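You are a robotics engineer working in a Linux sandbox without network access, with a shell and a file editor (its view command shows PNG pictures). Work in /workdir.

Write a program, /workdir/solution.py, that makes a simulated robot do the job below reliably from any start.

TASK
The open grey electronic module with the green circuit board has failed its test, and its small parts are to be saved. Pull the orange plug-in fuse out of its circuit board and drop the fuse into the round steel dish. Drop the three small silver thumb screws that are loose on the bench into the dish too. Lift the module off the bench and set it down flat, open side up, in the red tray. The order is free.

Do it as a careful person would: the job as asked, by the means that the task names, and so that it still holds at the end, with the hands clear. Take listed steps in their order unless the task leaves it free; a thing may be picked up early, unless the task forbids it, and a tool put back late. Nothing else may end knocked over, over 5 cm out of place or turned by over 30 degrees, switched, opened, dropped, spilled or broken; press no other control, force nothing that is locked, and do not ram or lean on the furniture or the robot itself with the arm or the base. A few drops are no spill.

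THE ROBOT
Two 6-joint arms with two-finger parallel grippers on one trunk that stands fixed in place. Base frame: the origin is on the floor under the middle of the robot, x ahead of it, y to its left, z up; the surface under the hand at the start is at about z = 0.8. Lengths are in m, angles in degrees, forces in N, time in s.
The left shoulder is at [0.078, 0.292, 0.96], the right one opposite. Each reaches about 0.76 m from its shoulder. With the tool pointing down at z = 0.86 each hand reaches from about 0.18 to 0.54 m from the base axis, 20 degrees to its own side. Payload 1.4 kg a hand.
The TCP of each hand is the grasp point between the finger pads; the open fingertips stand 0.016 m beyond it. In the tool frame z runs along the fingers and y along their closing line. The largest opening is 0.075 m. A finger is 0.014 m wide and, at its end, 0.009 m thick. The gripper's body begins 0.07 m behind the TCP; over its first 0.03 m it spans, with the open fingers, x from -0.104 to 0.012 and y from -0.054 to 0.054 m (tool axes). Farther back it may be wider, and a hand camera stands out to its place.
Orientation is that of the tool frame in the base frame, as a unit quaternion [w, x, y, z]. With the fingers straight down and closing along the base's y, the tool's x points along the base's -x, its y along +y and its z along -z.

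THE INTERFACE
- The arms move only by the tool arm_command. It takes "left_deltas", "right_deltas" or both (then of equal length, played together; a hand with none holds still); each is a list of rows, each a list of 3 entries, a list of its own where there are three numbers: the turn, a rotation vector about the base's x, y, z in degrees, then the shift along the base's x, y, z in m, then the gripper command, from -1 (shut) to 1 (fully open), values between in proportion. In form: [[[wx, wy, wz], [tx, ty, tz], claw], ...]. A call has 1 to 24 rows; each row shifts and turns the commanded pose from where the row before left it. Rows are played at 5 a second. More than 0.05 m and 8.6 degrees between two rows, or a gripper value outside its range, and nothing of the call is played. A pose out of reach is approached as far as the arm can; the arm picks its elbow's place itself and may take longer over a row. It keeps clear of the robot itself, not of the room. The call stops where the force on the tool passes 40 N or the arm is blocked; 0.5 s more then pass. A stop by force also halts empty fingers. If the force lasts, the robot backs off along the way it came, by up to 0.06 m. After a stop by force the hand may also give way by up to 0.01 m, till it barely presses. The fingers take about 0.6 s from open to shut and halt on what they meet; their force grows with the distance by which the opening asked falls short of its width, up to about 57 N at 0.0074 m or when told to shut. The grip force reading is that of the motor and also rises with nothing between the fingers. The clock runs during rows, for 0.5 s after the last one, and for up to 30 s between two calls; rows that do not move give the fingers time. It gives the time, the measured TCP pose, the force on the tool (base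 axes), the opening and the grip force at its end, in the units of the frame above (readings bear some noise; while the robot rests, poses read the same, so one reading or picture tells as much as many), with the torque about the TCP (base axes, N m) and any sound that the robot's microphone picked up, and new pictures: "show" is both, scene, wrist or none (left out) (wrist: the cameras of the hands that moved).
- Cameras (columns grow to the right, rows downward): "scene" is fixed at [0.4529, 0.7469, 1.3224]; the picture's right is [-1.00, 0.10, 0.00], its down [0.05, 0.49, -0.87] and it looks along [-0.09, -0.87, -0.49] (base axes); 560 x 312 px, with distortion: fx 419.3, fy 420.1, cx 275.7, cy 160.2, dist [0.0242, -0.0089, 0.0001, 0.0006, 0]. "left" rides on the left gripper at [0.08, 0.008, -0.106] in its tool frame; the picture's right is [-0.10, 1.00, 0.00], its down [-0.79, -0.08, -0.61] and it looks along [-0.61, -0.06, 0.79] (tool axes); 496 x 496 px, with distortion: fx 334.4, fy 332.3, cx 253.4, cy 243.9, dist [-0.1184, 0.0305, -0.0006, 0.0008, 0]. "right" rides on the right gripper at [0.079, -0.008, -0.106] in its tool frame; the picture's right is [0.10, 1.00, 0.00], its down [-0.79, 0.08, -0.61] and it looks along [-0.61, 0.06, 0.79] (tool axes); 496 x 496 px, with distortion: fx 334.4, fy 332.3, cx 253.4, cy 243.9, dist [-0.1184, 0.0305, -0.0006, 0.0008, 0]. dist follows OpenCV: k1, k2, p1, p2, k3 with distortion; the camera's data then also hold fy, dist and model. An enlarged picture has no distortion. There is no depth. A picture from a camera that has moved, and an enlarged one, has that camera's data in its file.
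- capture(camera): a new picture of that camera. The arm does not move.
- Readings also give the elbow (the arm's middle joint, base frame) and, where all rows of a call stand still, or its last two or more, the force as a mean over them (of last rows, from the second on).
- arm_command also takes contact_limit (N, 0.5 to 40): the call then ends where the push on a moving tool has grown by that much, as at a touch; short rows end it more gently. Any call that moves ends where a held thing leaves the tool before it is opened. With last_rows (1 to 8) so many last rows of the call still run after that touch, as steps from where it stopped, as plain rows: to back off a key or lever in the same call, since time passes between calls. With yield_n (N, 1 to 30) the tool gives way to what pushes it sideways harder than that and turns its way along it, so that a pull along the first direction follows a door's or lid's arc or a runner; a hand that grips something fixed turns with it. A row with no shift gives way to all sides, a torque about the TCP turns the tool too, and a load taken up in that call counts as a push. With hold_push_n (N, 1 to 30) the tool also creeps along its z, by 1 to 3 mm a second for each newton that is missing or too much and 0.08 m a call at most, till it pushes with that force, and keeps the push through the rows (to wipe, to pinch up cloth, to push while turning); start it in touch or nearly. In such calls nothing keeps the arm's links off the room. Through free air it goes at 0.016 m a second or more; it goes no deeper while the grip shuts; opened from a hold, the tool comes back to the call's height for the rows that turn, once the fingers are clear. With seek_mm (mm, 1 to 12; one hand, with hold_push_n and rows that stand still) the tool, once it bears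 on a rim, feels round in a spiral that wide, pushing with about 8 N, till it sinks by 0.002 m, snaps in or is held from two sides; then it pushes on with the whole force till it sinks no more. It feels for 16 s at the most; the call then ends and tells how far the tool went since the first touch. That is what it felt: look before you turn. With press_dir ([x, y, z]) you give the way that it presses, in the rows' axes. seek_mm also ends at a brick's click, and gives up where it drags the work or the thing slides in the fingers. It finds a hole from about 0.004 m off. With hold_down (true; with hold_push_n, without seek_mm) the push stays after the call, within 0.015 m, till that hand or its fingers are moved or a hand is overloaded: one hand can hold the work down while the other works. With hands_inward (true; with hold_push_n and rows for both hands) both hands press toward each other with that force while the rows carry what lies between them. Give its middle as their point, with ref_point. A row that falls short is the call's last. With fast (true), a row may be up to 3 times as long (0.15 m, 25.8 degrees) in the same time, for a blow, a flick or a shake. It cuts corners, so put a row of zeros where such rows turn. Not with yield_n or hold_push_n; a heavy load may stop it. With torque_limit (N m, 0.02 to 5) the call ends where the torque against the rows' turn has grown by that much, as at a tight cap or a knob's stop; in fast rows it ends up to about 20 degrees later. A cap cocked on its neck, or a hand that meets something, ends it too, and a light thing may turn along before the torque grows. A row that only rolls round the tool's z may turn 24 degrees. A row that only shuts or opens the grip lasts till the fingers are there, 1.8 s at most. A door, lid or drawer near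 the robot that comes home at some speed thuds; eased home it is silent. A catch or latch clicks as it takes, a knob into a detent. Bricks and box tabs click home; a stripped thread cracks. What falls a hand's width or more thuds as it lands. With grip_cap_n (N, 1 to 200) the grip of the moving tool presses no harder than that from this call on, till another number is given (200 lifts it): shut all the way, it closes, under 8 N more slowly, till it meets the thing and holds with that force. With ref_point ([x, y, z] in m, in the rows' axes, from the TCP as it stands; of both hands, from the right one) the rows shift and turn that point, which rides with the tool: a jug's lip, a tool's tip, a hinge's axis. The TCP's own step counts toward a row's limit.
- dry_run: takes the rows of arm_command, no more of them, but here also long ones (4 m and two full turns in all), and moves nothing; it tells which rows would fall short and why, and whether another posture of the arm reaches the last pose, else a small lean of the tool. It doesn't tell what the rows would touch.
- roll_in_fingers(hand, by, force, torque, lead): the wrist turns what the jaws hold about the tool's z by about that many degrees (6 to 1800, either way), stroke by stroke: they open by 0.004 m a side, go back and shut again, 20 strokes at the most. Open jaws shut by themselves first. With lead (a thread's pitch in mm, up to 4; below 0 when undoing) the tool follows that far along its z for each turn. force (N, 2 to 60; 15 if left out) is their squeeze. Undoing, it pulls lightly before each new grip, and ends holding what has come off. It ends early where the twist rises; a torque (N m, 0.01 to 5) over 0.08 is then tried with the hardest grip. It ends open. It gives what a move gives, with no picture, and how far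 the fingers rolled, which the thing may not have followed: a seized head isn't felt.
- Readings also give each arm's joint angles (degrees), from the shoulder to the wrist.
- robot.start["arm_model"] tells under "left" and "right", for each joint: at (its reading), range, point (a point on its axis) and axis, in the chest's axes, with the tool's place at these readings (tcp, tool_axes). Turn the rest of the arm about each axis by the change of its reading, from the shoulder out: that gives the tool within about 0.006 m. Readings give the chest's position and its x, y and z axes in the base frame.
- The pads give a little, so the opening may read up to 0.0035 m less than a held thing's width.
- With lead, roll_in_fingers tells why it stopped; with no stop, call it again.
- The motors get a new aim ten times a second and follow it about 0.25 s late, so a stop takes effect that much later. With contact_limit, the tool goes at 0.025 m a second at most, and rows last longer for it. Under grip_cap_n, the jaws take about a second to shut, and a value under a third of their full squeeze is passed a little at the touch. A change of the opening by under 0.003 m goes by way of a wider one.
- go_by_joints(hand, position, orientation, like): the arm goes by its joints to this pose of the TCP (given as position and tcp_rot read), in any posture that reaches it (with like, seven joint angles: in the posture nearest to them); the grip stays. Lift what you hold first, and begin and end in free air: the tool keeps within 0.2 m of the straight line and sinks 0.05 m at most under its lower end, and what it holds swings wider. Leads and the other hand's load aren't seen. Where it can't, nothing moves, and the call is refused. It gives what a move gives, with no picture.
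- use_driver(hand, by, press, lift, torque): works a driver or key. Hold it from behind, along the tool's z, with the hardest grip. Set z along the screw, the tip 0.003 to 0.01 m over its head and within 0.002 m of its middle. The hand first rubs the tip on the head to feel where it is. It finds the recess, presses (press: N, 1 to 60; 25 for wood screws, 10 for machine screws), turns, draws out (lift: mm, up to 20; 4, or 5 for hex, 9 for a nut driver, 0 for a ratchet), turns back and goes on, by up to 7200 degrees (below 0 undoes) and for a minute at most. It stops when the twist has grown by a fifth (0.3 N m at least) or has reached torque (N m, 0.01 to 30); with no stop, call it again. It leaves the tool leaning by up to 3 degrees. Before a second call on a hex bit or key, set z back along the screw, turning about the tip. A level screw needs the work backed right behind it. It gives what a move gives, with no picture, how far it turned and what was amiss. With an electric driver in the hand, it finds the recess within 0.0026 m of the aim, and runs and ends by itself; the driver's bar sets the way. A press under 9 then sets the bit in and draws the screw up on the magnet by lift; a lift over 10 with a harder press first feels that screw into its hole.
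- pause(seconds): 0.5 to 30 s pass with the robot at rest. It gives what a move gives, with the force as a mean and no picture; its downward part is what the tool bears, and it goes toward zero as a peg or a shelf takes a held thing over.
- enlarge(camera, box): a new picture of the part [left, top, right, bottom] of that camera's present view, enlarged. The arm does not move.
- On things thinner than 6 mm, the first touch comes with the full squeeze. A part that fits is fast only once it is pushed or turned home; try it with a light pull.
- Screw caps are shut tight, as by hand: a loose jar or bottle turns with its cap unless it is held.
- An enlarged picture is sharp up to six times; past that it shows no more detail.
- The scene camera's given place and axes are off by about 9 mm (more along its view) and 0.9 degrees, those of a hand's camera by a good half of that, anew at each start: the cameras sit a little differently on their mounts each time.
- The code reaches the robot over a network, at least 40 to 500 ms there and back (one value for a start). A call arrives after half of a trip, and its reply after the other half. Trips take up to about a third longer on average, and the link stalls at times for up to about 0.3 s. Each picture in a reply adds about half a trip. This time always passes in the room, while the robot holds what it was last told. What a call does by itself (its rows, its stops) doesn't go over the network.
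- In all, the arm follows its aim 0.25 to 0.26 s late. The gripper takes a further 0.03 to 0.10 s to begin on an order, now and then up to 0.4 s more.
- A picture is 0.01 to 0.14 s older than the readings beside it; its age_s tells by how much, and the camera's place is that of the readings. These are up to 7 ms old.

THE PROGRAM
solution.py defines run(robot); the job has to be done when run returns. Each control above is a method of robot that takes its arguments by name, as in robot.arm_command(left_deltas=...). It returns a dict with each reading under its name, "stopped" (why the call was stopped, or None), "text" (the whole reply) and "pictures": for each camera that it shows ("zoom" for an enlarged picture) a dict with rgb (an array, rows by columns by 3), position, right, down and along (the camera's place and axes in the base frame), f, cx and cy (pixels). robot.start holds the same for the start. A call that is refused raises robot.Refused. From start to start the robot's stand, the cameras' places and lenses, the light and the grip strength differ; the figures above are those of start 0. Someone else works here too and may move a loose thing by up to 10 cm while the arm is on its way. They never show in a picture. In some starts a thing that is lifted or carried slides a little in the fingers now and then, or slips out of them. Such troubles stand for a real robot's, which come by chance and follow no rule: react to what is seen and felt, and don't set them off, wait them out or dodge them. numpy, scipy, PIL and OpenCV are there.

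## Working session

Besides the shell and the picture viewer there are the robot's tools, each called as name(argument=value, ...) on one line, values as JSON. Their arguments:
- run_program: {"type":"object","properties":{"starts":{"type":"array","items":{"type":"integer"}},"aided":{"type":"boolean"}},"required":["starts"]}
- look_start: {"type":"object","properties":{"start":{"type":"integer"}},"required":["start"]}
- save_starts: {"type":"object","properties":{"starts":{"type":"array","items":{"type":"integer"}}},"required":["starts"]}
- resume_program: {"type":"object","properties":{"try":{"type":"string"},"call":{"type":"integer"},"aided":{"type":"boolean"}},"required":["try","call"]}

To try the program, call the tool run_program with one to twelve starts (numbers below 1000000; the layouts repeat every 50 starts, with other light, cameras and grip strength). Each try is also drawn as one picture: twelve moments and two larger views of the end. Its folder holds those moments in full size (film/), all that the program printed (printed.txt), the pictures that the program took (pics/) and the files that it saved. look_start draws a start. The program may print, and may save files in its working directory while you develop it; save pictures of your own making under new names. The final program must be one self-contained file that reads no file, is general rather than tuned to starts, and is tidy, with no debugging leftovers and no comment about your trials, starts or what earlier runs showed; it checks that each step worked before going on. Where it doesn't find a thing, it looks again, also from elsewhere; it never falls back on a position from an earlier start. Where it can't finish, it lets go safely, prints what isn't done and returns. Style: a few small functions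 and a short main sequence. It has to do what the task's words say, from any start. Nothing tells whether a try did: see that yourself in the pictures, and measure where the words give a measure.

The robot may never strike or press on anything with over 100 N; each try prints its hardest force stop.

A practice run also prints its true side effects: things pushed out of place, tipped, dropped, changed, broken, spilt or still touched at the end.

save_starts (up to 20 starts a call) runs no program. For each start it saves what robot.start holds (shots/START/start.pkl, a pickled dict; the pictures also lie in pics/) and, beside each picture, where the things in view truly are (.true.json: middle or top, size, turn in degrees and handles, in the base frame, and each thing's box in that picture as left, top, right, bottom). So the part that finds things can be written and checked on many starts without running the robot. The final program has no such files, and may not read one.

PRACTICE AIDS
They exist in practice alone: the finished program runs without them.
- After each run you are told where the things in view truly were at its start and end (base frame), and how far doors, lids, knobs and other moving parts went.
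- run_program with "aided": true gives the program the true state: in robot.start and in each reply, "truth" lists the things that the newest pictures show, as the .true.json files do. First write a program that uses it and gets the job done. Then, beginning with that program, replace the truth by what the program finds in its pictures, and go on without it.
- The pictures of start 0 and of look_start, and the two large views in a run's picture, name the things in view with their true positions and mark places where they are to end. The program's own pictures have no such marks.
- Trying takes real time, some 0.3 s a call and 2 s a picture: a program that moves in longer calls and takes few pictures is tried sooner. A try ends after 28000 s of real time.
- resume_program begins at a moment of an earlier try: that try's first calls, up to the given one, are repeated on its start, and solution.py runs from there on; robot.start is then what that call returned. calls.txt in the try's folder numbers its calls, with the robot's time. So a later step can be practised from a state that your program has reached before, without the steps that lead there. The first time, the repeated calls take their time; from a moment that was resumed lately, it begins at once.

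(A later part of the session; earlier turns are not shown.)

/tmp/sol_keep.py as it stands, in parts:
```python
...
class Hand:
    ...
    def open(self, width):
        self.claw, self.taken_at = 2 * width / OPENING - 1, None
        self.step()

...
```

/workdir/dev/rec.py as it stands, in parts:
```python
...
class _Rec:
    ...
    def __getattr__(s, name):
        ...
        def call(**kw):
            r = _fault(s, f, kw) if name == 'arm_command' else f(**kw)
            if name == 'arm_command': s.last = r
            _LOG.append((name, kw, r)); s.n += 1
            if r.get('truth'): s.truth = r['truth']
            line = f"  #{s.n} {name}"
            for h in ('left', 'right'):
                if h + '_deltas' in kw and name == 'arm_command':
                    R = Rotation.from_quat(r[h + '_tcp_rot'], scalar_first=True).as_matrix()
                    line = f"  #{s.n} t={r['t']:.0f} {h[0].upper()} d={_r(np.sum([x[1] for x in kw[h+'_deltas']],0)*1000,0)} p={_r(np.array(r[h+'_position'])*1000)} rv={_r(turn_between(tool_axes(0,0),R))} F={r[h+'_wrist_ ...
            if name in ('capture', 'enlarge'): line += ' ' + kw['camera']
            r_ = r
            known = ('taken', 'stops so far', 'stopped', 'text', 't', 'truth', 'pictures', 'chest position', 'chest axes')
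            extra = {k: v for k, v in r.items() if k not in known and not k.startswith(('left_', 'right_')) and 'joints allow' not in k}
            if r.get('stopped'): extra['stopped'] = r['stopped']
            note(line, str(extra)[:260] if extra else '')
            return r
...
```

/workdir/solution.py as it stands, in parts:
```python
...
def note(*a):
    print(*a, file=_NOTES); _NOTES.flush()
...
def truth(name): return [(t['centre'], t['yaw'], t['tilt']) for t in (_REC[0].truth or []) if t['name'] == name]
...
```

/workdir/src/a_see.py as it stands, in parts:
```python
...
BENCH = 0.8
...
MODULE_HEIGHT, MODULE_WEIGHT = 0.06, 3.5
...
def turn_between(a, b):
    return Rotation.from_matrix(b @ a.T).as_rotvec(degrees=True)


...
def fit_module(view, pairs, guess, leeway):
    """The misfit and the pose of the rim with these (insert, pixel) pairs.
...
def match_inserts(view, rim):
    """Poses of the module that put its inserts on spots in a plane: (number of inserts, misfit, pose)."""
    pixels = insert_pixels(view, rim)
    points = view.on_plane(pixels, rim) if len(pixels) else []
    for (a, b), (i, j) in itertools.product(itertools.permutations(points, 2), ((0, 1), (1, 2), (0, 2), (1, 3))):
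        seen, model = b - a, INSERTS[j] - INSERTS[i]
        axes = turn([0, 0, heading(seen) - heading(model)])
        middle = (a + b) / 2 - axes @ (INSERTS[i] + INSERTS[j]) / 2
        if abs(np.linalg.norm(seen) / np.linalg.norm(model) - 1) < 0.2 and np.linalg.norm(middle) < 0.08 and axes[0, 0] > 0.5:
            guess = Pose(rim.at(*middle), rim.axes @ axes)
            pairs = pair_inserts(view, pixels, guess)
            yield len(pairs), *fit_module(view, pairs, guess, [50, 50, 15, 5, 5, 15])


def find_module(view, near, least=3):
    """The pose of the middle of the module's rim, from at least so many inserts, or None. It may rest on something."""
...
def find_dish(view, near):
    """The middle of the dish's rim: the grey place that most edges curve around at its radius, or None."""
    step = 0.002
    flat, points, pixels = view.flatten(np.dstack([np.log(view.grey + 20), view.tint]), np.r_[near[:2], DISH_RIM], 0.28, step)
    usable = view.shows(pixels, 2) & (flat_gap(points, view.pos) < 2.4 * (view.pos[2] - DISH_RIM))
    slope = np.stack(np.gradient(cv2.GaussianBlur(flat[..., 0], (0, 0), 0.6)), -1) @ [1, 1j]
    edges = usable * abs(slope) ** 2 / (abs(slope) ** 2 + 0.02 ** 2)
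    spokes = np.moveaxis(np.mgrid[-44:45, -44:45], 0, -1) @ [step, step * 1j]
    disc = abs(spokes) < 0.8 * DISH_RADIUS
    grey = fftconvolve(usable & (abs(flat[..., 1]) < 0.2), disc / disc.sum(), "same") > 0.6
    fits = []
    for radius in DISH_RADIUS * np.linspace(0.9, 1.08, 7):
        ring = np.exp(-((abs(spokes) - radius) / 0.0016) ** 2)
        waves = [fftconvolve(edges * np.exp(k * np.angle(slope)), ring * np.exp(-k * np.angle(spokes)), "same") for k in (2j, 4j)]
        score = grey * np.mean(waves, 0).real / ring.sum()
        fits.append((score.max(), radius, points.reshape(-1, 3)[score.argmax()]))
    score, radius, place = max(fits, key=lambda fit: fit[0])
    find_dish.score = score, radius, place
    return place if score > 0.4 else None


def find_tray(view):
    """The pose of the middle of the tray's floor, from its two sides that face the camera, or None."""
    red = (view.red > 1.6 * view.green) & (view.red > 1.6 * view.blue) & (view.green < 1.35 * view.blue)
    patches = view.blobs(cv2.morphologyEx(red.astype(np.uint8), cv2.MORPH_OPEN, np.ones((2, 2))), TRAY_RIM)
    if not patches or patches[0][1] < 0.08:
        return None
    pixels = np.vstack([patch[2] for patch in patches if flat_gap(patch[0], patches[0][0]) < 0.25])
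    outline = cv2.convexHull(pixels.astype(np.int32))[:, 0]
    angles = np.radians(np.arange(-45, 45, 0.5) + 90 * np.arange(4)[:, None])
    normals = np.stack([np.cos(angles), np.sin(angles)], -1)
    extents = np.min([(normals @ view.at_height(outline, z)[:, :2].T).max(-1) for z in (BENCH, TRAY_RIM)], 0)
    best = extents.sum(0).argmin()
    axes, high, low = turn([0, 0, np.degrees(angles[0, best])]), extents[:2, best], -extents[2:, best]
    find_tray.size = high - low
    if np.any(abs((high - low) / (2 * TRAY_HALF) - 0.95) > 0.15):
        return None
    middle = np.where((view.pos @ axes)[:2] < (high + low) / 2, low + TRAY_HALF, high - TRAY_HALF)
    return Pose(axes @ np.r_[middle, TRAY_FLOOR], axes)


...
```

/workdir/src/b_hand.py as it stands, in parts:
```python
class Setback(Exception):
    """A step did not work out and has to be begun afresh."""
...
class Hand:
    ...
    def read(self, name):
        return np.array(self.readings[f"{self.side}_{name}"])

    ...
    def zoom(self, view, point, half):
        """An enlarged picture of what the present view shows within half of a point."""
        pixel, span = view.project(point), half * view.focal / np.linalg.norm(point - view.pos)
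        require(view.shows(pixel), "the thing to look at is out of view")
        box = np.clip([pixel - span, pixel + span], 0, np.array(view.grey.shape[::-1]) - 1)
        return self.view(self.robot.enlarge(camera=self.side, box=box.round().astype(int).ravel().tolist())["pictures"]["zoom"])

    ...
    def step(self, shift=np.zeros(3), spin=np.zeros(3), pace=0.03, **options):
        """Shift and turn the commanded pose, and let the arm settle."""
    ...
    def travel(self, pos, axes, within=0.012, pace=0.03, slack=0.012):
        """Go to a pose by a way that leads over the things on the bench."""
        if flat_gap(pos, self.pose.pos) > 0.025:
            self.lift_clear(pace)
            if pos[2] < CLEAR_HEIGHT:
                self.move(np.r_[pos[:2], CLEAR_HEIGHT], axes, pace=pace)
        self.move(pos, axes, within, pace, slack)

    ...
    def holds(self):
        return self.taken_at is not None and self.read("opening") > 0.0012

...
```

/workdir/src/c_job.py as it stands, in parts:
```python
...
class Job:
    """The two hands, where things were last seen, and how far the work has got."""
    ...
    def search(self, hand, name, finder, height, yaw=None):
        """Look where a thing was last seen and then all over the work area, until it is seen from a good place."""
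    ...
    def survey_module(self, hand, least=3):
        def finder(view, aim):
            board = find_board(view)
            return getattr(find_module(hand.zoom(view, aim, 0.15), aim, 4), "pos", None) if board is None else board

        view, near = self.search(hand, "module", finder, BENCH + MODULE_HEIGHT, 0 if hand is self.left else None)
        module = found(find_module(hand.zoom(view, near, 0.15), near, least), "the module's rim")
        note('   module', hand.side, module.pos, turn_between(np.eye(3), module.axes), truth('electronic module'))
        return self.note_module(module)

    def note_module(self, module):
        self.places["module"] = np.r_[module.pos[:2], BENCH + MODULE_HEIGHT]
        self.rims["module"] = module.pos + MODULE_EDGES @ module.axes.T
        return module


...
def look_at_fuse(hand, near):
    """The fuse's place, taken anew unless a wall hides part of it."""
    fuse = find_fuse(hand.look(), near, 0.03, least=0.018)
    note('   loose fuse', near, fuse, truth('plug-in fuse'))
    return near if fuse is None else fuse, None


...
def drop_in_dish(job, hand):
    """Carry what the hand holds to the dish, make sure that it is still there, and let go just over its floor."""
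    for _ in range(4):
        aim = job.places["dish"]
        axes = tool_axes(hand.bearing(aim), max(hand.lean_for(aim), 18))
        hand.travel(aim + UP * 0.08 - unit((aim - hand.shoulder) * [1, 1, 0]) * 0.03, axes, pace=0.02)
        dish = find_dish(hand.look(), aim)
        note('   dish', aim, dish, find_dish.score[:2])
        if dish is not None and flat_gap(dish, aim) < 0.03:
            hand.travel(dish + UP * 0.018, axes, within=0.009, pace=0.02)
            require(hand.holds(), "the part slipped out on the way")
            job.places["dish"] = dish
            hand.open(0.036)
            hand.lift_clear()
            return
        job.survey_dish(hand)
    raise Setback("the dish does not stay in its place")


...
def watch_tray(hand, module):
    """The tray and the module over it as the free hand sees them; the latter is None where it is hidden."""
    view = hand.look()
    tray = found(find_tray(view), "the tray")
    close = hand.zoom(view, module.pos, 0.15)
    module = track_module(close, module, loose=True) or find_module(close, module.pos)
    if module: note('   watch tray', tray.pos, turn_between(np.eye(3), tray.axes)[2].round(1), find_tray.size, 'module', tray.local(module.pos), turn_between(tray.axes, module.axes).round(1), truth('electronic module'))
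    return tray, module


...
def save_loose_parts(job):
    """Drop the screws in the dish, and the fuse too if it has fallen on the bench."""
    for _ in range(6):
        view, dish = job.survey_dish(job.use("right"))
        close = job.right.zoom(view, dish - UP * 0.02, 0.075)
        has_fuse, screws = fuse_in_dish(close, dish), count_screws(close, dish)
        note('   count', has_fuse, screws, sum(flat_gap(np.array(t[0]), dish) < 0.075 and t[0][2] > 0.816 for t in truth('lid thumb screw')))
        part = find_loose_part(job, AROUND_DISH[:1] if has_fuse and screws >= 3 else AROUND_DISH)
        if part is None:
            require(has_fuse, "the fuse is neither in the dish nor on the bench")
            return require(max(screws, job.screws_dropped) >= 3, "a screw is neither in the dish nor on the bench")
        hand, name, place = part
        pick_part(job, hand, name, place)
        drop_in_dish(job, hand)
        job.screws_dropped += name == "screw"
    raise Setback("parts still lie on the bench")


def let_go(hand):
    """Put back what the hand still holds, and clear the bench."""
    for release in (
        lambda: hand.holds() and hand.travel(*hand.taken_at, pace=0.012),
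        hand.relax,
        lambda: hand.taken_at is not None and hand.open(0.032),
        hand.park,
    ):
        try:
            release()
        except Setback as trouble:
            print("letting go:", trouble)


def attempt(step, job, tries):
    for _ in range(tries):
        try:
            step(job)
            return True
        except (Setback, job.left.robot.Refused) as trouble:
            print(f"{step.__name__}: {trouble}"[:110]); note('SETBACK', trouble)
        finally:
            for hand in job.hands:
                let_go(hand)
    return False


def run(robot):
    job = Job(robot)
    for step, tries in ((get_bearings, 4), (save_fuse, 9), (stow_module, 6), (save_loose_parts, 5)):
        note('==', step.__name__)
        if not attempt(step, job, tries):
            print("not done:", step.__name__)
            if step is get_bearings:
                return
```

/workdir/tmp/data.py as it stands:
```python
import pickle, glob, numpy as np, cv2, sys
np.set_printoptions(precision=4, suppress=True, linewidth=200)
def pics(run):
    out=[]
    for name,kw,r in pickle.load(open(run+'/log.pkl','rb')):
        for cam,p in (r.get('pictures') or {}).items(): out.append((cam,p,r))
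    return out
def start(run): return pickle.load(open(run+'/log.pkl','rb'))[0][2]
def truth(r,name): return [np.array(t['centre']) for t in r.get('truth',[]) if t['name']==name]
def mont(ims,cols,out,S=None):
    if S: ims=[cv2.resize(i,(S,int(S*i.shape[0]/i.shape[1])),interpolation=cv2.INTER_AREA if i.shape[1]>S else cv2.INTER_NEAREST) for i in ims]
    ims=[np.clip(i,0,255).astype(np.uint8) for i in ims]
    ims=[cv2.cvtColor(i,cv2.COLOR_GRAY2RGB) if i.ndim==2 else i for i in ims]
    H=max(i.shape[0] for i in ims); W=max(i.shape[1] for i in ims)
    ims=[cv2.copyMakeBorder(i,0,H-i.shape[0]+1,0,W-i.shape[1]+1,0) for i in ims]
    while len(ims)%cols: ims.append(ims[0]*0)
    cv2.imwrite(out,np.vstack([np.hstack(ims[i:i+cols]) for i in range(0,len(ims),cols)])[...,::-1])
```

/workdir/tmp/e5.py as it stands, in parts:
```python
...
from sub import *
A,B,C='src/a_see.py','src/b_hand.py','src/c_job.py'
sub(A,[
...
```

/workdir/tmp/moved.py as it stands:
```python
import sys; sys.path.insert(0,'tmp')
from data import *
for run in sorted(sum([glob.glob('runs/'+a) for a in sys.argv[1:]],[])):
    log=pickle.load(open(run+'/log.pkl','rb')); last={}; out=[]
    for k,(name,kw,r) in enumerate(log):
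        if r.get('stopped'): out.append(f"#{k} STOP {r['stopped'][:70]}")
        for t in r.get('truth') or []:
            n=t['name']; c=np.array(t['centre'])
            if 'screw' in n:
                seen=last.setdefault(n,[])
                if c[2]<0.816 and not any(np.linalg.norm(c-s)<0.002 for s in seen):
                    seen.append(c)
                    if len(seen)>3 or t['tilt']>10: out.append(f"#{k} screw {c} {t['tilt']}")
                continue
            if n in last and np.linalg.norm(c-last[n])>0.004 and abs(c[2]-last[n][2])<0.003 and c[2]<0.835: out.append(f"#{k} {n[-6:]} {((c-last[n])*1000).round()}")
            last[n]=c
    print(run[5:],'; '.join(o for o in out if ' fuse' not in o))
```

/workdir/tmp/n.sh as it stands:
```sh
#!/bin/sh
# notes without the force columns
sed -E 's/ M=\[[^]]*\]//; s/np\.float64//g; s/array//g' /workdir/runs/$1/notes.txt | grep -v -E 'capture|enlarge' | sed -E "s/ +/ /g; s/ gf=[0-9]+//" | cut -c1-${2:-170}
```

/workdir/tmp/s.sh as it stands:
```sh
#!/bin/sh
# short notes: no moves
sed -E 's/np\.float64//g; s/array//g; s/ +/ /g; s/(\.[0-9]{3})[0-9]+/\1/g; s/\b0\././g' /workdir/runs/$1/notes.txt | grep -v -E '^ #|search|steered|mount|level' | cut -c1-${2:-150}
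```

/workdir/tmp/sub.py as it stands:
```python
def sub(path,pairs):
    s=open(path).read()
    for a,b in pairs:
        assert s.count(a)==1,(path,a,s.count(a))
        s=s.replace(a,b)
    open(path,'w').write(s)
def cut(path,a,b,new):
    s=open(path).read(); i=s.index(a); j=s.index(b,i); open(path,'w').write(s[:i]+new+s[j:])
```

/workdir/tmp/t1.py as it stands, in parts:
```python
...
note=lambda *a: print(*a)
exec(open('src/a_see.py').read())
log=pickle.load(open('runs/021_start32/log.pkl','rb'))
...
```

```bash
cd /workdir && for r in 022_start32 022_start34; do echo "-- $r"; sh tmp/n.sh $r 170 | sed -n '/== stow/,/== save_loose/p' | grep -E 'op=(3\.[0-9]|4\.[0-9]|0\.[0-9]) |steered|down|FAULT|watch' | grep -v ' R d=' | sed -E 's/#[0-9]+ //; s/\.0,/,/g' | cut -c1-150; done
```

```text
-- 022_start32
 t=126 L d=[0, 0, 0.0] p=[487.7, 256.1, 854.7] rv=[-0.5, -57.2, 0.7] F=[-0.6, -0.6, 2.3] op=3.7 
 t=128 L d=[18, -6, 27.0] p=[488.5, 254.7, 855.9] rv=[-0.8, -57.4, 0.7] F=[-3.5, 0.4, -0.6] op=3.7 
 t=130 L d=[-0, -0, 69.0] p=[503.2, 252, 936.0] rv=[-1.8, -60.9, 1.7] F=[1.2, -0.7, -0.9] op=0.2 
 t=131 L d=[-15, 3, -10.0] p=[502.8, 252.2, 935.6] rv=[-1.8, -60.8, 1.7] F=[-0.1, -0.2, 0.4] op=0.2 {'stopped in row 1 (left hand)': 'the held thing l
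 t=162 L d=[0, 0, 0.0] p=[490.3, 263.8, 856.1] rv=[-3.9, -56.6, -7.4] F=[-0.9, -0.8, 2.0] op=3.9 
 t=164 L d=[17, -5, 25.0] p=[491, 264.2, 857.6] rv=[-4.2, -56.8, -7.3] F=[-1.4, -0.8, -1.4] op=3.9 
 t=166 L d=[0, -0, 68.0] p=[485.7, 265.4, 906.1] rv=[-3.9, -54.5, -7.6] F=[-0.8, -0.8, -7.2] op=3.9 
 t=168 L d=[6, -1, 19.0] p=[491.6, 264.3, 922.3] rv=[-4.3, -56.6, -7.2] F=[0, -0.2, -7.7] op=3.9 
 steered [([0.478, 0.178, 0.893], -99, 0)]
FAULT module 0.215
 t=174 L d=[241, -105, 6.0] p=[598.3, 222.2, 957.3] rv=[-5, -63.7, -4.0] F=[0.9, 0.3, -1.4] op=0.3 {'stopped': 'lost the module (injected)'}
 t=200 L d=[0, 0, 0.0] p=[546.6, 235.9, 871.0] rv=[-1.5, -45.4, -1.5] F=[-4.4, 0.1, -0.4] op=3.7 
 t=202 L d=[17, -7, 25.0] p=[547.4, 235.6, 872.6] rv=[-1.6, -45.3, -1.6] F=[-2.6, 0.1, -1.6] op=3.7 
 t=204 L d=[-5, 0, 52.0] p=[550.7, 239.4, 927.0] rv=[-0.6, -26.1, -0.8] F=[-11.3, 1.5, -8.2] op=3.7 
 steered [([0.545, 0.153, 0.905], -92, 2)]
 t=206 L d=[-48, 7, -6.0] p=[503.2, 247.7, 913.9] rv=[-1.2, -23.2, -0.3] F=[5.8, -1.1, -4.0] op=3.7 
 steered [([0.497, 0.161, 0.893], -92, 1)]
 t=208 L d=[-1, -1, -44.0] p=[500.9, 247.2, 875.8] rv=[-1.5, -24.7, -0.1] F=[3.1, -1.6, -4.4] op=3.7 
 steered [([0.496, 0.161, 0.856], -91, 1)]
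 t=211 L d=[0, 0, -34.0] p=[501.5, 246.8, 851.5] rv=[-1.5, -25.7, -0.1] F=[2, -0.8, -0.6] op=3.7 
 t=213 L d=[-17, 7, -25.0] p=[500.8, 246.5, 849.5] rv=[-1.3, -25.4, -0.2] F=[-2.8, 0, 4.4] op=3.7 
 down [([0.497, 0.161, 0.832], -91, 2)]
 t=243 L d=[0, 0, 0.0] p=[498.7, 246.6, 856.8] rv=[-1.2, -57, -0.5] F=[-0.6, -0.5, 0.7] op=4.0 
 t=245 L d=[18, -6, 27.0] p=[499.6, 245.8, 858.3] rv=[-1.4, -57.2, -0.4] F=[-0.1, -0.5, -1.9] op=4.0 
 t=248 L d=[0, -0, 68.0] p=[493.1, 248.2, 906.2] rv=[-0.6, -54.5, -0.6] F=[2.1, -0.5, -8.3] op=4.0 
 t=249 L d=[7, -3, 20.0] p=[501.2, 246.7, 922.8] rv=[-1.2, -56.9, -0.5] F=[1.3, -1.1, -7.7] op=4.0 
 steered [([0.498, 0.161, 0.892], -92, 1)]
 t=254 L d=[232, -88, 6.0] p=[737.3, 158.3, 928.4] rv=[-2.4, -59, -1.2] F=[-19.2, 5.5, -6.6] op=4.0 
 steered [([0.723, 0.078, 0.87], -93, 2)]
 watch tray [0.7475 0.066 0.803 ] -2.0 [0.2331 0.2706] module [0.0099 0.0035 0.1139] [ 0.5 -0.2 -3.2] [([0.73, 0.076, 0.888], -93, 1)]
 t=257 L d=[-5, -1, -35.0] p=[729.4, 158.1, 875.7] rv=[-0.2, -57, 1.1] F=[13.4, -3.4, -4.9] op=4.0 
 steered [([0.728, 0.076, 0.839], -90, 2)]
 watch tray [0.7481 0.0655 0.803 ] -2.5 [0.2333 0.27 ] module [0.0086 0.0047 0.0637] [1.6 1.2 0.2] [([0.727, 0.076, 0.838], -90, 2)]
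 t=260 L d=[0, 0, -7.0] p=[729.7, 158.2, 871.8] rv=[-0.4, -57.4, 1.3] F=[10.4, -3, -4.4] op=4.0 
 t=262 L d=[-18, 6, -27.0] p=[723.2, 159.4, 869.5] rv=[-0.4, -56.2, 1.9] F=[10.3, -2.4, -4.5] op=4.0 
 down [([0.723, 0.076, 0.836], -89, 1)]
 watch tray [0.7481 0.0649 0.803 ] -2.5 [0.2342 0.2703] module [0.0047 0.007 0.0594] [0.1 0.2 0.8] [([0.723, 0.077, 0.834], -89, 0)]
-- 022_start34
 t=128 L d=[0, 0, 0.0] p=[440.7, 257.4, 846.3] rv=[-3.1, -50, -1.8] F=[-2.2, -0.9, 1.7] op=3.6 
 t=130 L d=[18, -6, 22.0] p=[441.2, 255.7, 847.2] rv=[-3.3, -50.3, -1.7] F=[0.5, 0.1, -0.9] op=3.6 
 t=132 L d=[0, -0, 69.0] p=[434.9, 256.6, 899.2] rv=[-3.4, -47.8, -1.7] F=[1.3, 0.7, -7.2] op=3.6 
 t=134 L d=[6, -1, 17.0] p=[456.8, 250.9, 937.6] rv=[-6, -55.2, 0.0] F=[0.8, -0.5, -2.9] op=0.3 
 t=134 L d=[-16, 5, -21.0] p=[458.2, 250.3, 939.4] rv=[-6.1, -55.4, -0.1] F=[1.7, -0.5, 0.6] op=0.3 {'stopped in row 1 (left hand)': 'the held thing l
 t=165 L d=[0, 0, 0.0] p=[445.6, 270.1, 849.2] rv=[-7.8, -50.4, -13.3] F=[-2.2, -0.2, 1.5] op=3.8 
 t=167 L d=[15, -5, 19.0] p=[446.1, 269.5, 850.2] rv=[-8.4, -50.6, -13.2] F=[-2.5, -0.9, -3.4] op=3.8 
 t=170 L d=[-0, -0, 71.0] p=[440.2, 271.7, 906.7] rv=[-8.6, -48, -12.8] F=[-0.1, -0.9, -7.0] op=3.8 
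 t=171 L d=[6, -2, 14.0] p=[445.4, 270.1, 915.5] rv=[-9.5, -49.8, -12.3] F=[-0.2, 0, -7.6] op=3.8 
 steered [([0.422, 0.185, 0.896], -103, 2)]
FAULT module 0.169
 t=177 L d=[231, -106, 9.0] p=[516.1, 242.9, 941.4] rv=[-9.8, -55.8, -10.0] F=[0.9, 0.7, -1.8] op=0.0 {'stopped': 'lost the module (injected)'}
 t=210 L d=[0, 0, 0.0] p=[490.8, 251.8, 848.0] rv=[-6.4, -50, -9.1] F=[-0.6, -0.6, 2.4] op=3.8 
 t=212 L d=[17, -6, 23.0] p=[491.2, 251.1, 849.0] rv=[-6.5, -50.2, -9.1] F=[1.6, 1, -1.7] op=3.8 
 t=215 L d=[-0, -0, 70.0] p=[505.7, 246.6, 931.0] rv=[-8.6, -54.4, -8.5] F=[-0.6, 0.4, -0.4] op=0.1 {'stopped in row 8 (left hand)': 'the held thing l
 t=247 L d=[0, 0, 0.0] p=[490.4, 252.7, 848.5] rv=[-9.4, -51.1, -16.3] F=[-0.2, -0.1, 2.8] op=3.8 
 t=249 L d=[15, -6, 21.0] p=[490.9, 251.6, 849.1] rv=[-9.8, -51.2, -16.3] F=[-3.3, 0.6, -2.7] op=3.8 
 t=251 L d=[-0, -0, 71.0] p=[485.1, 252.1, 901.2] rv=[-10, -48.1, -15.9] F=[-0.3, 0.1, -7.5] op=3.8 
 t=253 L d=[6, -1, 19.0] p=[490.3, 251.9, 916.1] rv=[-10.7, -50.4, -15.6] F=[1.6, -1.5, -7.5] op=3.8 
 steered [([0.462, 0.168, 0.897], -106, 1)]
 t=258 L d=[188, -88, 7.0] p=[679.9, 169, 920.5] rv=[-2.8, -52, -4.9] F=[-9.1, 2.5, -5.8] op=3.8 
 steered [([0.671, 0.083, 0.896], -94, 2)]
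 watch tray [0.6933 0.0683 0.803 ] -1.5 [0.2326 0.2678] module [0.0002 0.0127 0.1214] [ 1.6 -0.3 -3.2] [([0.671, 0.083, 0.896], -94, 2)]
 t=261 L d=[-5, -9, -44.0] p=[672.9, 160.9, 880.4] rv=[-2.3, -51.5, -1.2] F=[0, 0.3, -3.5] op=3.8 
 steered [([0.669, 0.075, 0.858], -90, 1)]
 watch tray [0.6932 0.0683 0.803 ] -1.5 [0.2323 0.2675] module [-0.0012 0.0053 0.0824] [0.7 0.2 0.1] [([0.669, 0.075, 0.858], -90, 1)]
 t=265 L d=[0, 0, -25.0] p=[672.8, 160.6, 858.6] rv=[-2.4, -51.8, -1.2] F=[0.3, 0.9, -2.9] op=3.8 
 t=267 L d=[-15, 6, -21.0] p=[670.6, 160.4, 853.8] rv=[-2.7, -51.4, -0.1] F=[6.7, -0.9, -0.4] op=3.8 
 down [([0.669, 0.074, 0.834], -90, 0)]
 watch tray [0.693 0.0685 0.803 ] -1.5 [0.2332 0.2671] module [-0.0012 0.0043 0.058 ] [-0.5 0.4 1.1] [([0.669, 0.074, 0.834], -90, 0)]
```

```bash
cd /workdir && cat > tmp/slide.py <<'E'
import sys; sys.path.insert(0,'tmp')
from data import *
from scipy.spatial.transform import Rotation
for run in sorted(sum([glob.glob('runs/'+a) for a in sys.argv[1:]],[])):
    log=pickle.load(open(run+'/log.pkl','rb')); out=[]
    for h in ('left','right'):
        seq=[];what=None
        for k,(name,kw,r) in enumerate(log+[('end',{},None)]):
            if r and h+'_deltas' not in kw: continue
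            held=r and kw[h+'_deltas'][0][2]==-1 and r[h+'_opening']>0.0012
            if held:
                p=np.array(r[h+'_position']); R=Rotation.from_quat(r[h+'_tcp_rot'],scalar_first=True).as_matrix()
                op=r[h+'_opening']; n='electronic module' if op<0.0075 else 'plug-in fuse' if h=='left' else 'lid thumb screw'
                ts=[t for t in r.get('truth',[]) if t['name']==n]
                if ts:
                    t=min(ts,key=lambda t:np.linalg.norm(t['centre']-p))
                    if np.linalg.norm(t['centre']-p)<0.13: seq.append((n[-6:],k,(t['centre']-p)@R*1000,t['centre'][2]))
            elif seq:
                a=seq[0][2]; d=[s[2]-a for s in seq if s[3]>seq[0][3]+0.03][:2]
                lost=r and kw[h+'_deltas'][0][2]==-1 and 'injected' not in str(r['stopped'])
                if seq[0][0]=='module': out.append(f"M{np.round(d[-1][[0,2]]).astype(int).tolist() if d else ''}{'LOST' if lost else ''}")
                elif d and np.abs(d[-1]).max()>5 or lost: out.append(f"{seq[0][0]}{np.round(d[-1]).astype(int).tolist() if d else ''}{'LOST' if lost else ''}")
                seq=[]
    print(run[5:].replace('start',''),' '.join(out).replace(', ',','),end=' | ')
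E
python tmp/slide.py '01[3-9]_*' '02[12]_*'
```

```text
013_0 MLOST | 013_1 M[4,1] | 013_3 M[2,1] | 014_0 M[2,2] | 014_11 M[3,0]  screw[5,-4,2] | 014_12 M[2,1] | 014_13 M[2,1] | 014_14 M[2,1] | 014_3 M[3,1] M[3,0] | 015_11 n fuse[6,1,2] M[3,0] | 015_12 M[2,1]  screw[5,-2,1]  screw[7,-4,2]  screw[7,-7,1] | 015_15 M[3,1] M[3,0] | 015_16 M[2,1] | 015_17 M[3,1] | 015_3 M[3,1] | 016_15 n fuse[8,2,3] M[4,1] | 016_16 M[3,1] | 016_18 M[2,2]  screw[4,-7,1] | 016_19 n fuse[7,4,6] M[3,1] | 016_20  | 016_21 n fuse[13,4,4] M[3,1] | 016_22 M[3,1] | 016_23 M[3,0] | 016_24 M[2,2] | 016_25 M[4,1] | 016_26 M[3,1] | 016_27 M[5,1] M[5,0] | 017_20 M[4,1] | 017_27 M[5,1] M[5,2] | 017_28 M[3,2] M[7,4] | 017_29 M[5,2] M[4,3] | 018_30 M[3,0] M[8,3]  screwLOST | 018_31 M[4,2] M[3,2] | 018_32 MLOST M[9,3] | 018_33 M[2,2] | 018_34 M[3,1] M[4,2] | 018_35 M[3,1] M[3,1] | 019_30 n fuse[6,2,15] M[4,0] M[4,-1] | 019_31 M[3,1] M[2,3] | 019_32 n fuseLOST n fuseLOST M[4,1] M | 019_33 M[3,2] M[1,3] M[3,2] | 019_34 M[3,1] M[4,3] | 019_35 M[2,1] | 021_32 n fuse[15,5,14] M[4,2] | 021_33 M[2,2] M[1,2] M[3,1] | 021_35 M[3,0] M[4,1] | 021_36 M[2,1] M[1,2] M[2,1] | 021_37 n fuse[-3,3,5]LOST M[2,1] M[2,1]  screw[6,-8,3]  screw[6,-8,2] | 021_38 M[2,2] M[2,3] MLOST M[3,1] | 022_30 M[3,0] M[-1,-1] M[3,0] | 022_31 M[3,1] M[0,1] M[4,1] | 022_32 n fuse[10,4,4] MLOST M[4,1] M[-3,-1] M[4,1] | 022_33 M[3,2] M[3,3] | 022_34 M[2,1]LOST M[3,1] MLOST M[3,0] | 022_36 M[3,0] M[2,1] | 022_37 n fuse[8,1,0] M[3,0] M[-1,-1] M[3,0]  screw[5,-3,2]  screw[6,-7,3] | 022_39 n fuse[-6,-1,1] M[2,1] M[3,5] M[2,2] | 
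```

```bash
cd /workdir && python tmp/moved.py '01[3-7]_*' '022_*' | grep -v '_start[0-9]* $' | sed -E 's/#[0-9]+ STOP[^;]*;?//g' | cut -c1-170 | grep -E 'screw|module|dish|tray|pad'; for s in 30 31 32 33 34 36 37 39; do sh tmp/s.sh 022_start$s 150 | sed -n '/FAULT module/,/== save_loose/p' | grep 'module left' | head -1; done
```

```text
013_start0  the comman; #84 module [-10.   1.   0.]
013_start1 #49 module [-4. -8.  0.]
013_start3 #54 module [-5. -8.  0.]
014_start0 #83 module [-5. -9.  0.]
014_start14 #54 module [-5. -9.  0.]
014_start3 #57 module [-4. -5.  0.]
015_start11 #63 module [-5. -9.  0.]; #119 screw [ 0.379 -0.168  0.814] 0
015_start12 #55 module [-4. -8.  0.]
015_start15 #180 module [ 2. -7.  0.];  the commanded pose ; #207 module [ 2. -8.  0.]; #271 screw [ 0.51  -0.182  0.814] 2
015_start17 #84 module [ 1. -4.  0.]; #119 screw [ 0.381 -0.172  0.814] 1; #175 screw [ 0.541 -0.162  0.814] 3
015_start3 #56 module [ -5. -10.   0.]
016_start15 #55 module [ -6. -13.   0.]; #92 module [-4.  0. -1.]
016_start18 #56 module [ -5. -11.   0.]
016_start19 #53 module [-4. -7.  0.]
016_start21 #55 module [ -5. -13.   0.]; #141 screw [ 0.51  -0.182  0.814] 2
016_start22 #82 module [ 1. -4.  0.]; #146 screw [ 0.411 -0.183  0.814] 1
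016_start23 #156 screw [ 0.54  -0.162  0.814] 1
016_start24 #57 module [ -4. -10.   0.]
016_start26 #53 module [-5. -9.  0.]; #139 screw [ 0.461 -0.132  0.814] 1
016_start27 #52 module [ -4. -10.   0.];  the commanded pose 
017_start20   #113 screw [ 0.375 -0.12   0.806] 89;  #135 screw [ 0.42  -0.119  0.813] 180; #159 screw [ 0.418 -0.116  0.814] 179; #215 screw [ 0.371 -0.117  0.806] 90
017_start27 #97 module [ 2. -5.  0.];    #174 screw [ 0.507 -0.195  0.806] 88; #194 screw [ 0.591 -0.163  0.814] 1; #223 screw [ 0.508 -0.198  0.807] 94
017_start28   #140 screw [ 0.343 -0.218  0.806] 88;  #165 screw [ 0.296 -0.134  0.806] 88; #239 screw [ 0.3   -0.134  0.806] 88
017_start29   #141 screw [ 0.38  -0.175  0.813] 180;  #162 screw [ 0.418 -0.163  0.813] 180; #185 screw [ 0.422 -0.171  0.814] 178; #239 screw [ 0.385 -0.185  0.814] 179
022_start30  #154 screw [ 0.38  -0.222  0.814] 2; #210 screw [ 0.54  -0.212  0.814] 2
022_start32 #81 module [-10.  10.   0.];  the comman; 
022_start33  #136 screw [ 0.329 -0.168  0.814] 2; #158 screw [ 0.41  -0.182  0.814] 1
022_start34  the comman;   the comman; #118 module [-10.   2.   0.]; #189 screw [ 0.461 -0.182  0.814] 2
022_start36  #172 screw [ 0.51  -0.182  0.814] 1; #201 screw [ 0.59  -0.163  0.814] 1
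022_start39 #85 module [ 1. -5.  0.];  #128 module [ 1. -5.  0.]
 module left [.501 .080 .880] [ -.360 -19.484 -2.481] [([.495, .085, .847], -90.0, 20)]
 module left [.514 .186 .882] [ .080 -23.470 -.719] [([.508, .19, .849], -90.0, 24)]
 module left [.557 .146 .881 ] [ -.423 -21.602 -1.323] [([.548, .148, .847], -92.0, 22)]
 module left [.538 .122 .900] [-.415 -.358 1.196] [([.517, .122, .87], -91.0, 0)]
 module left [.499 .160 .859] [ .391 -.146 -8.971] [([.476, .166, .83], -98.0, 0)]
 module left [.699 .096 .874] [ .610 7.976 -1.989] [([.674, .103, .845], -90.0, 8)]
 module left [.449 .137 .878] [ -.133 -19.597 -1.003] [([.44, .142, .846], -89.0, 20)]
 module left [.511 .181 .879] [ .621 -20.742 5.456] [([.5, .175, .847], -90.0, 22)]
```

```bash
cd /workdir && cat > tmp/e6.py <<'E'
import sys; sys.path.insert(0,'tmp')
from sub import *
A,B,C='src/a_see.py','src/b_hand.py','src/c_job.py'
sub(A,[
('''            yield len(pairs), *fit_module(view, pairs, guess, [50, 50, 15, 5, 5, 15])
''','''            if len(pairs) > 2:
                yield len(pairs), *fit_module(view, pairs, guess, [50, 50, 15, 5, 5, 15])
'''),
('''    find_dish.score = score, radius, place
''',''),
('''        fits.append((score.max(), radius, points.reshape(-1, 3)[score.argmax()]))
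    score, radius, place = max(''','''        fits.append((score.max(), points.reshape(-1, 3)[score.argmax()]))
    score, place = max('''),
('''    find_tray.size = high - low
''',''),
])
cut(C,'''        view, near = self.search(hand, "module", finder''','''    def note_module(''','''        for yaw in (0, -15, -30) if hand is self.left else (None, 65, 80):
            view, near = self.search(hand, "module", finder, BENCH + MODULE_HEIGHT, yaw)
            module = find_module(hand.zoom(view, near, 0.15), near, least)
            if module is not None:
                note('   module', hand.side, module.pos, turn_between(np.eye(3), module.axes), truth('electronic module'))
                return self.remember_module(module)
        raise Setback("the module's rim is not to be seen")

''')
s=open(C).read().replace('note_module','remember_module').replace(", find_dish.score[:2])",")").replace(" find_tray.size,","")
s=s[:s.index('def let_go(')]+'''def let_go(hand):
    """Put back what the hand still holds, and take it clear of the bench."""
    for release in (
        lambda: hand.holds() and hand.travel(*hand.taken_at, pace=0.012),
        hand.relax,
        lambda: hand.taken_at is not None and hand.open(0.032),
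        hand.park,
    ):
        try:
            release()
        except (Setback, hand.robot.Refused) as trouble:
            print("While letting go:", trouble)


def attempt(job, step, tries, task):
    """Do a step, beginning it afresh after each setback; tells whether it worked."""
    note('==', step.__name__)
    for _ in range(tries):
        try:
            step(job)
            return True
        except (Setback, job.left.robot.Refused) as trouble:
            note('SETBACK', trouble)
            print("Setback:", trouble)
        finally:
            for hand in job.hands:
                let_go(hand)
    print("Not done:", task)
    return False


def run(robot):
    job = Job(robot)
    if attempt(job, get_bearings, 4, "finding the module and the dish, and so the whole job"):
        attempt(job, save_fuse, 9, "taking the fuse from the module to the dish")
        attempt(job, stow_module, 7, "setting the module down in the tray")
        attempt(job, save_loose_parts, 6, "dropping all loose parts in the dish")
'''
open(C,'w').write(s)
E
python tmp/e6.py
cat > mkfinal.sh <<'E'
#!/bin/sh
cd /workdir && cat src/a_see.py src/b_hand.py src/c_job.py | grep -v -E '^\s*(if module: )?note\(' > solution.py && python -c "import ast;ast.parse(open('solution.py').read())" && grep -n -E 'note\(|truth' solution.py
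E
chmod +x mkfinal.sh; ./mkfinal.sh; wc -l solution.py; awk 'length>130 {print FILENAME": "FNR": "length}' solution.py; python -m pyflakes solution.py 2>&1 | head; sed -n 1,32p solution.py
```

```text
902 solution.py
solution.py: 30: 142
solution.py: 291: 135
solution.py: 446: 132
solution.py: 768: 138
solution.py: 801: 133
solution.py: 847: 149
python3.13: No module named pyflakes
"""Save the fuse and the thumb screws of a failed module in the dish, and put the module in the red tray."""

import itertools
from typing import NamedTuple

import cv2
import numpy as np
from scipy.ndimage import label, maximum_filter
from scipy.optimize import least_squares
from scipy.signal import fftconvolve
from scipy.spatial.transform import Rotation

UP = np.array([0.0, 0.0, 1.0])
BENCH = 0.8
CLEAR_HEIGHT = BENCH + 0.115
OPENING, WRIST_LENGTH = 0.075, 0.22
PAD_GRIP, TIP_GRIP = np.array([-0.003, 0, 0.004]), np.array([-0.003, 0, 0.011])
JOINT_STIFFNESS = np.array([80, 80, 80, 80, 10, 10, 10])

MODULE_HEIGHT, MODULE_WEIGHT = 0.06, 3.5
MODULE_HALF, WALL_GRIP = np.array([0.065, 0.09]), np.array([-0.014, 0.0885, -0.012])
INSERTS = np.array([[-0.057, -0.082, 0], [-0.057, 0.082, 0], [0.057, 0.082, 0], [0.057, -0.082, 0]])
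FUSE_SEAT, FUSE_ON_BOARD = np.array([-0.004, -0.04, -0.0255]), BENCH + 0.018
DISH_RADIUS, DISH_RIM, DISH_FLOOR = 0.0745, BENCH + 0.042, BENCH + 0.014
TRAY_HALF, TRAY_RIM, TRAY_FLOOR = np.array([0.1175, 0.135]), BENCH + 0.04, BENCH + 0.003
HEAD_WIDTH, HEAD_STANDING, LYING = 0.012, BENCH + 0.0225, BENCH + 0.006

CIRCLE = Rotation.from_euler("z", np.arange(0, 360, 2)[:, None], degrees=True).apply([1, 0, 0])
SQUARE = CIRCLE / abs(CIRCLE).max(1, keepdims=True)
BOARD_PARTS = [([-0.004, -0.04, -0.04], [0.008, 0.0135]), ([0.034, -0.047, -0.033], [0.004, 0.011]), ([-0.045, -0.03, -0.04], [0.004, 0.023]),
               ([-0.045, 0.023, -0.04], [0.004, 0.03]), *((insert, [0.006, 0.006]) for insert in INSERTS)]
MODULE_EDGES = np.vstack([SQUARE * np.r_[MODULE_HALF, 0], *(top + SQUARE[::6] * np.r_[half, 0] for top, half in BOARD_PARTS)])
```

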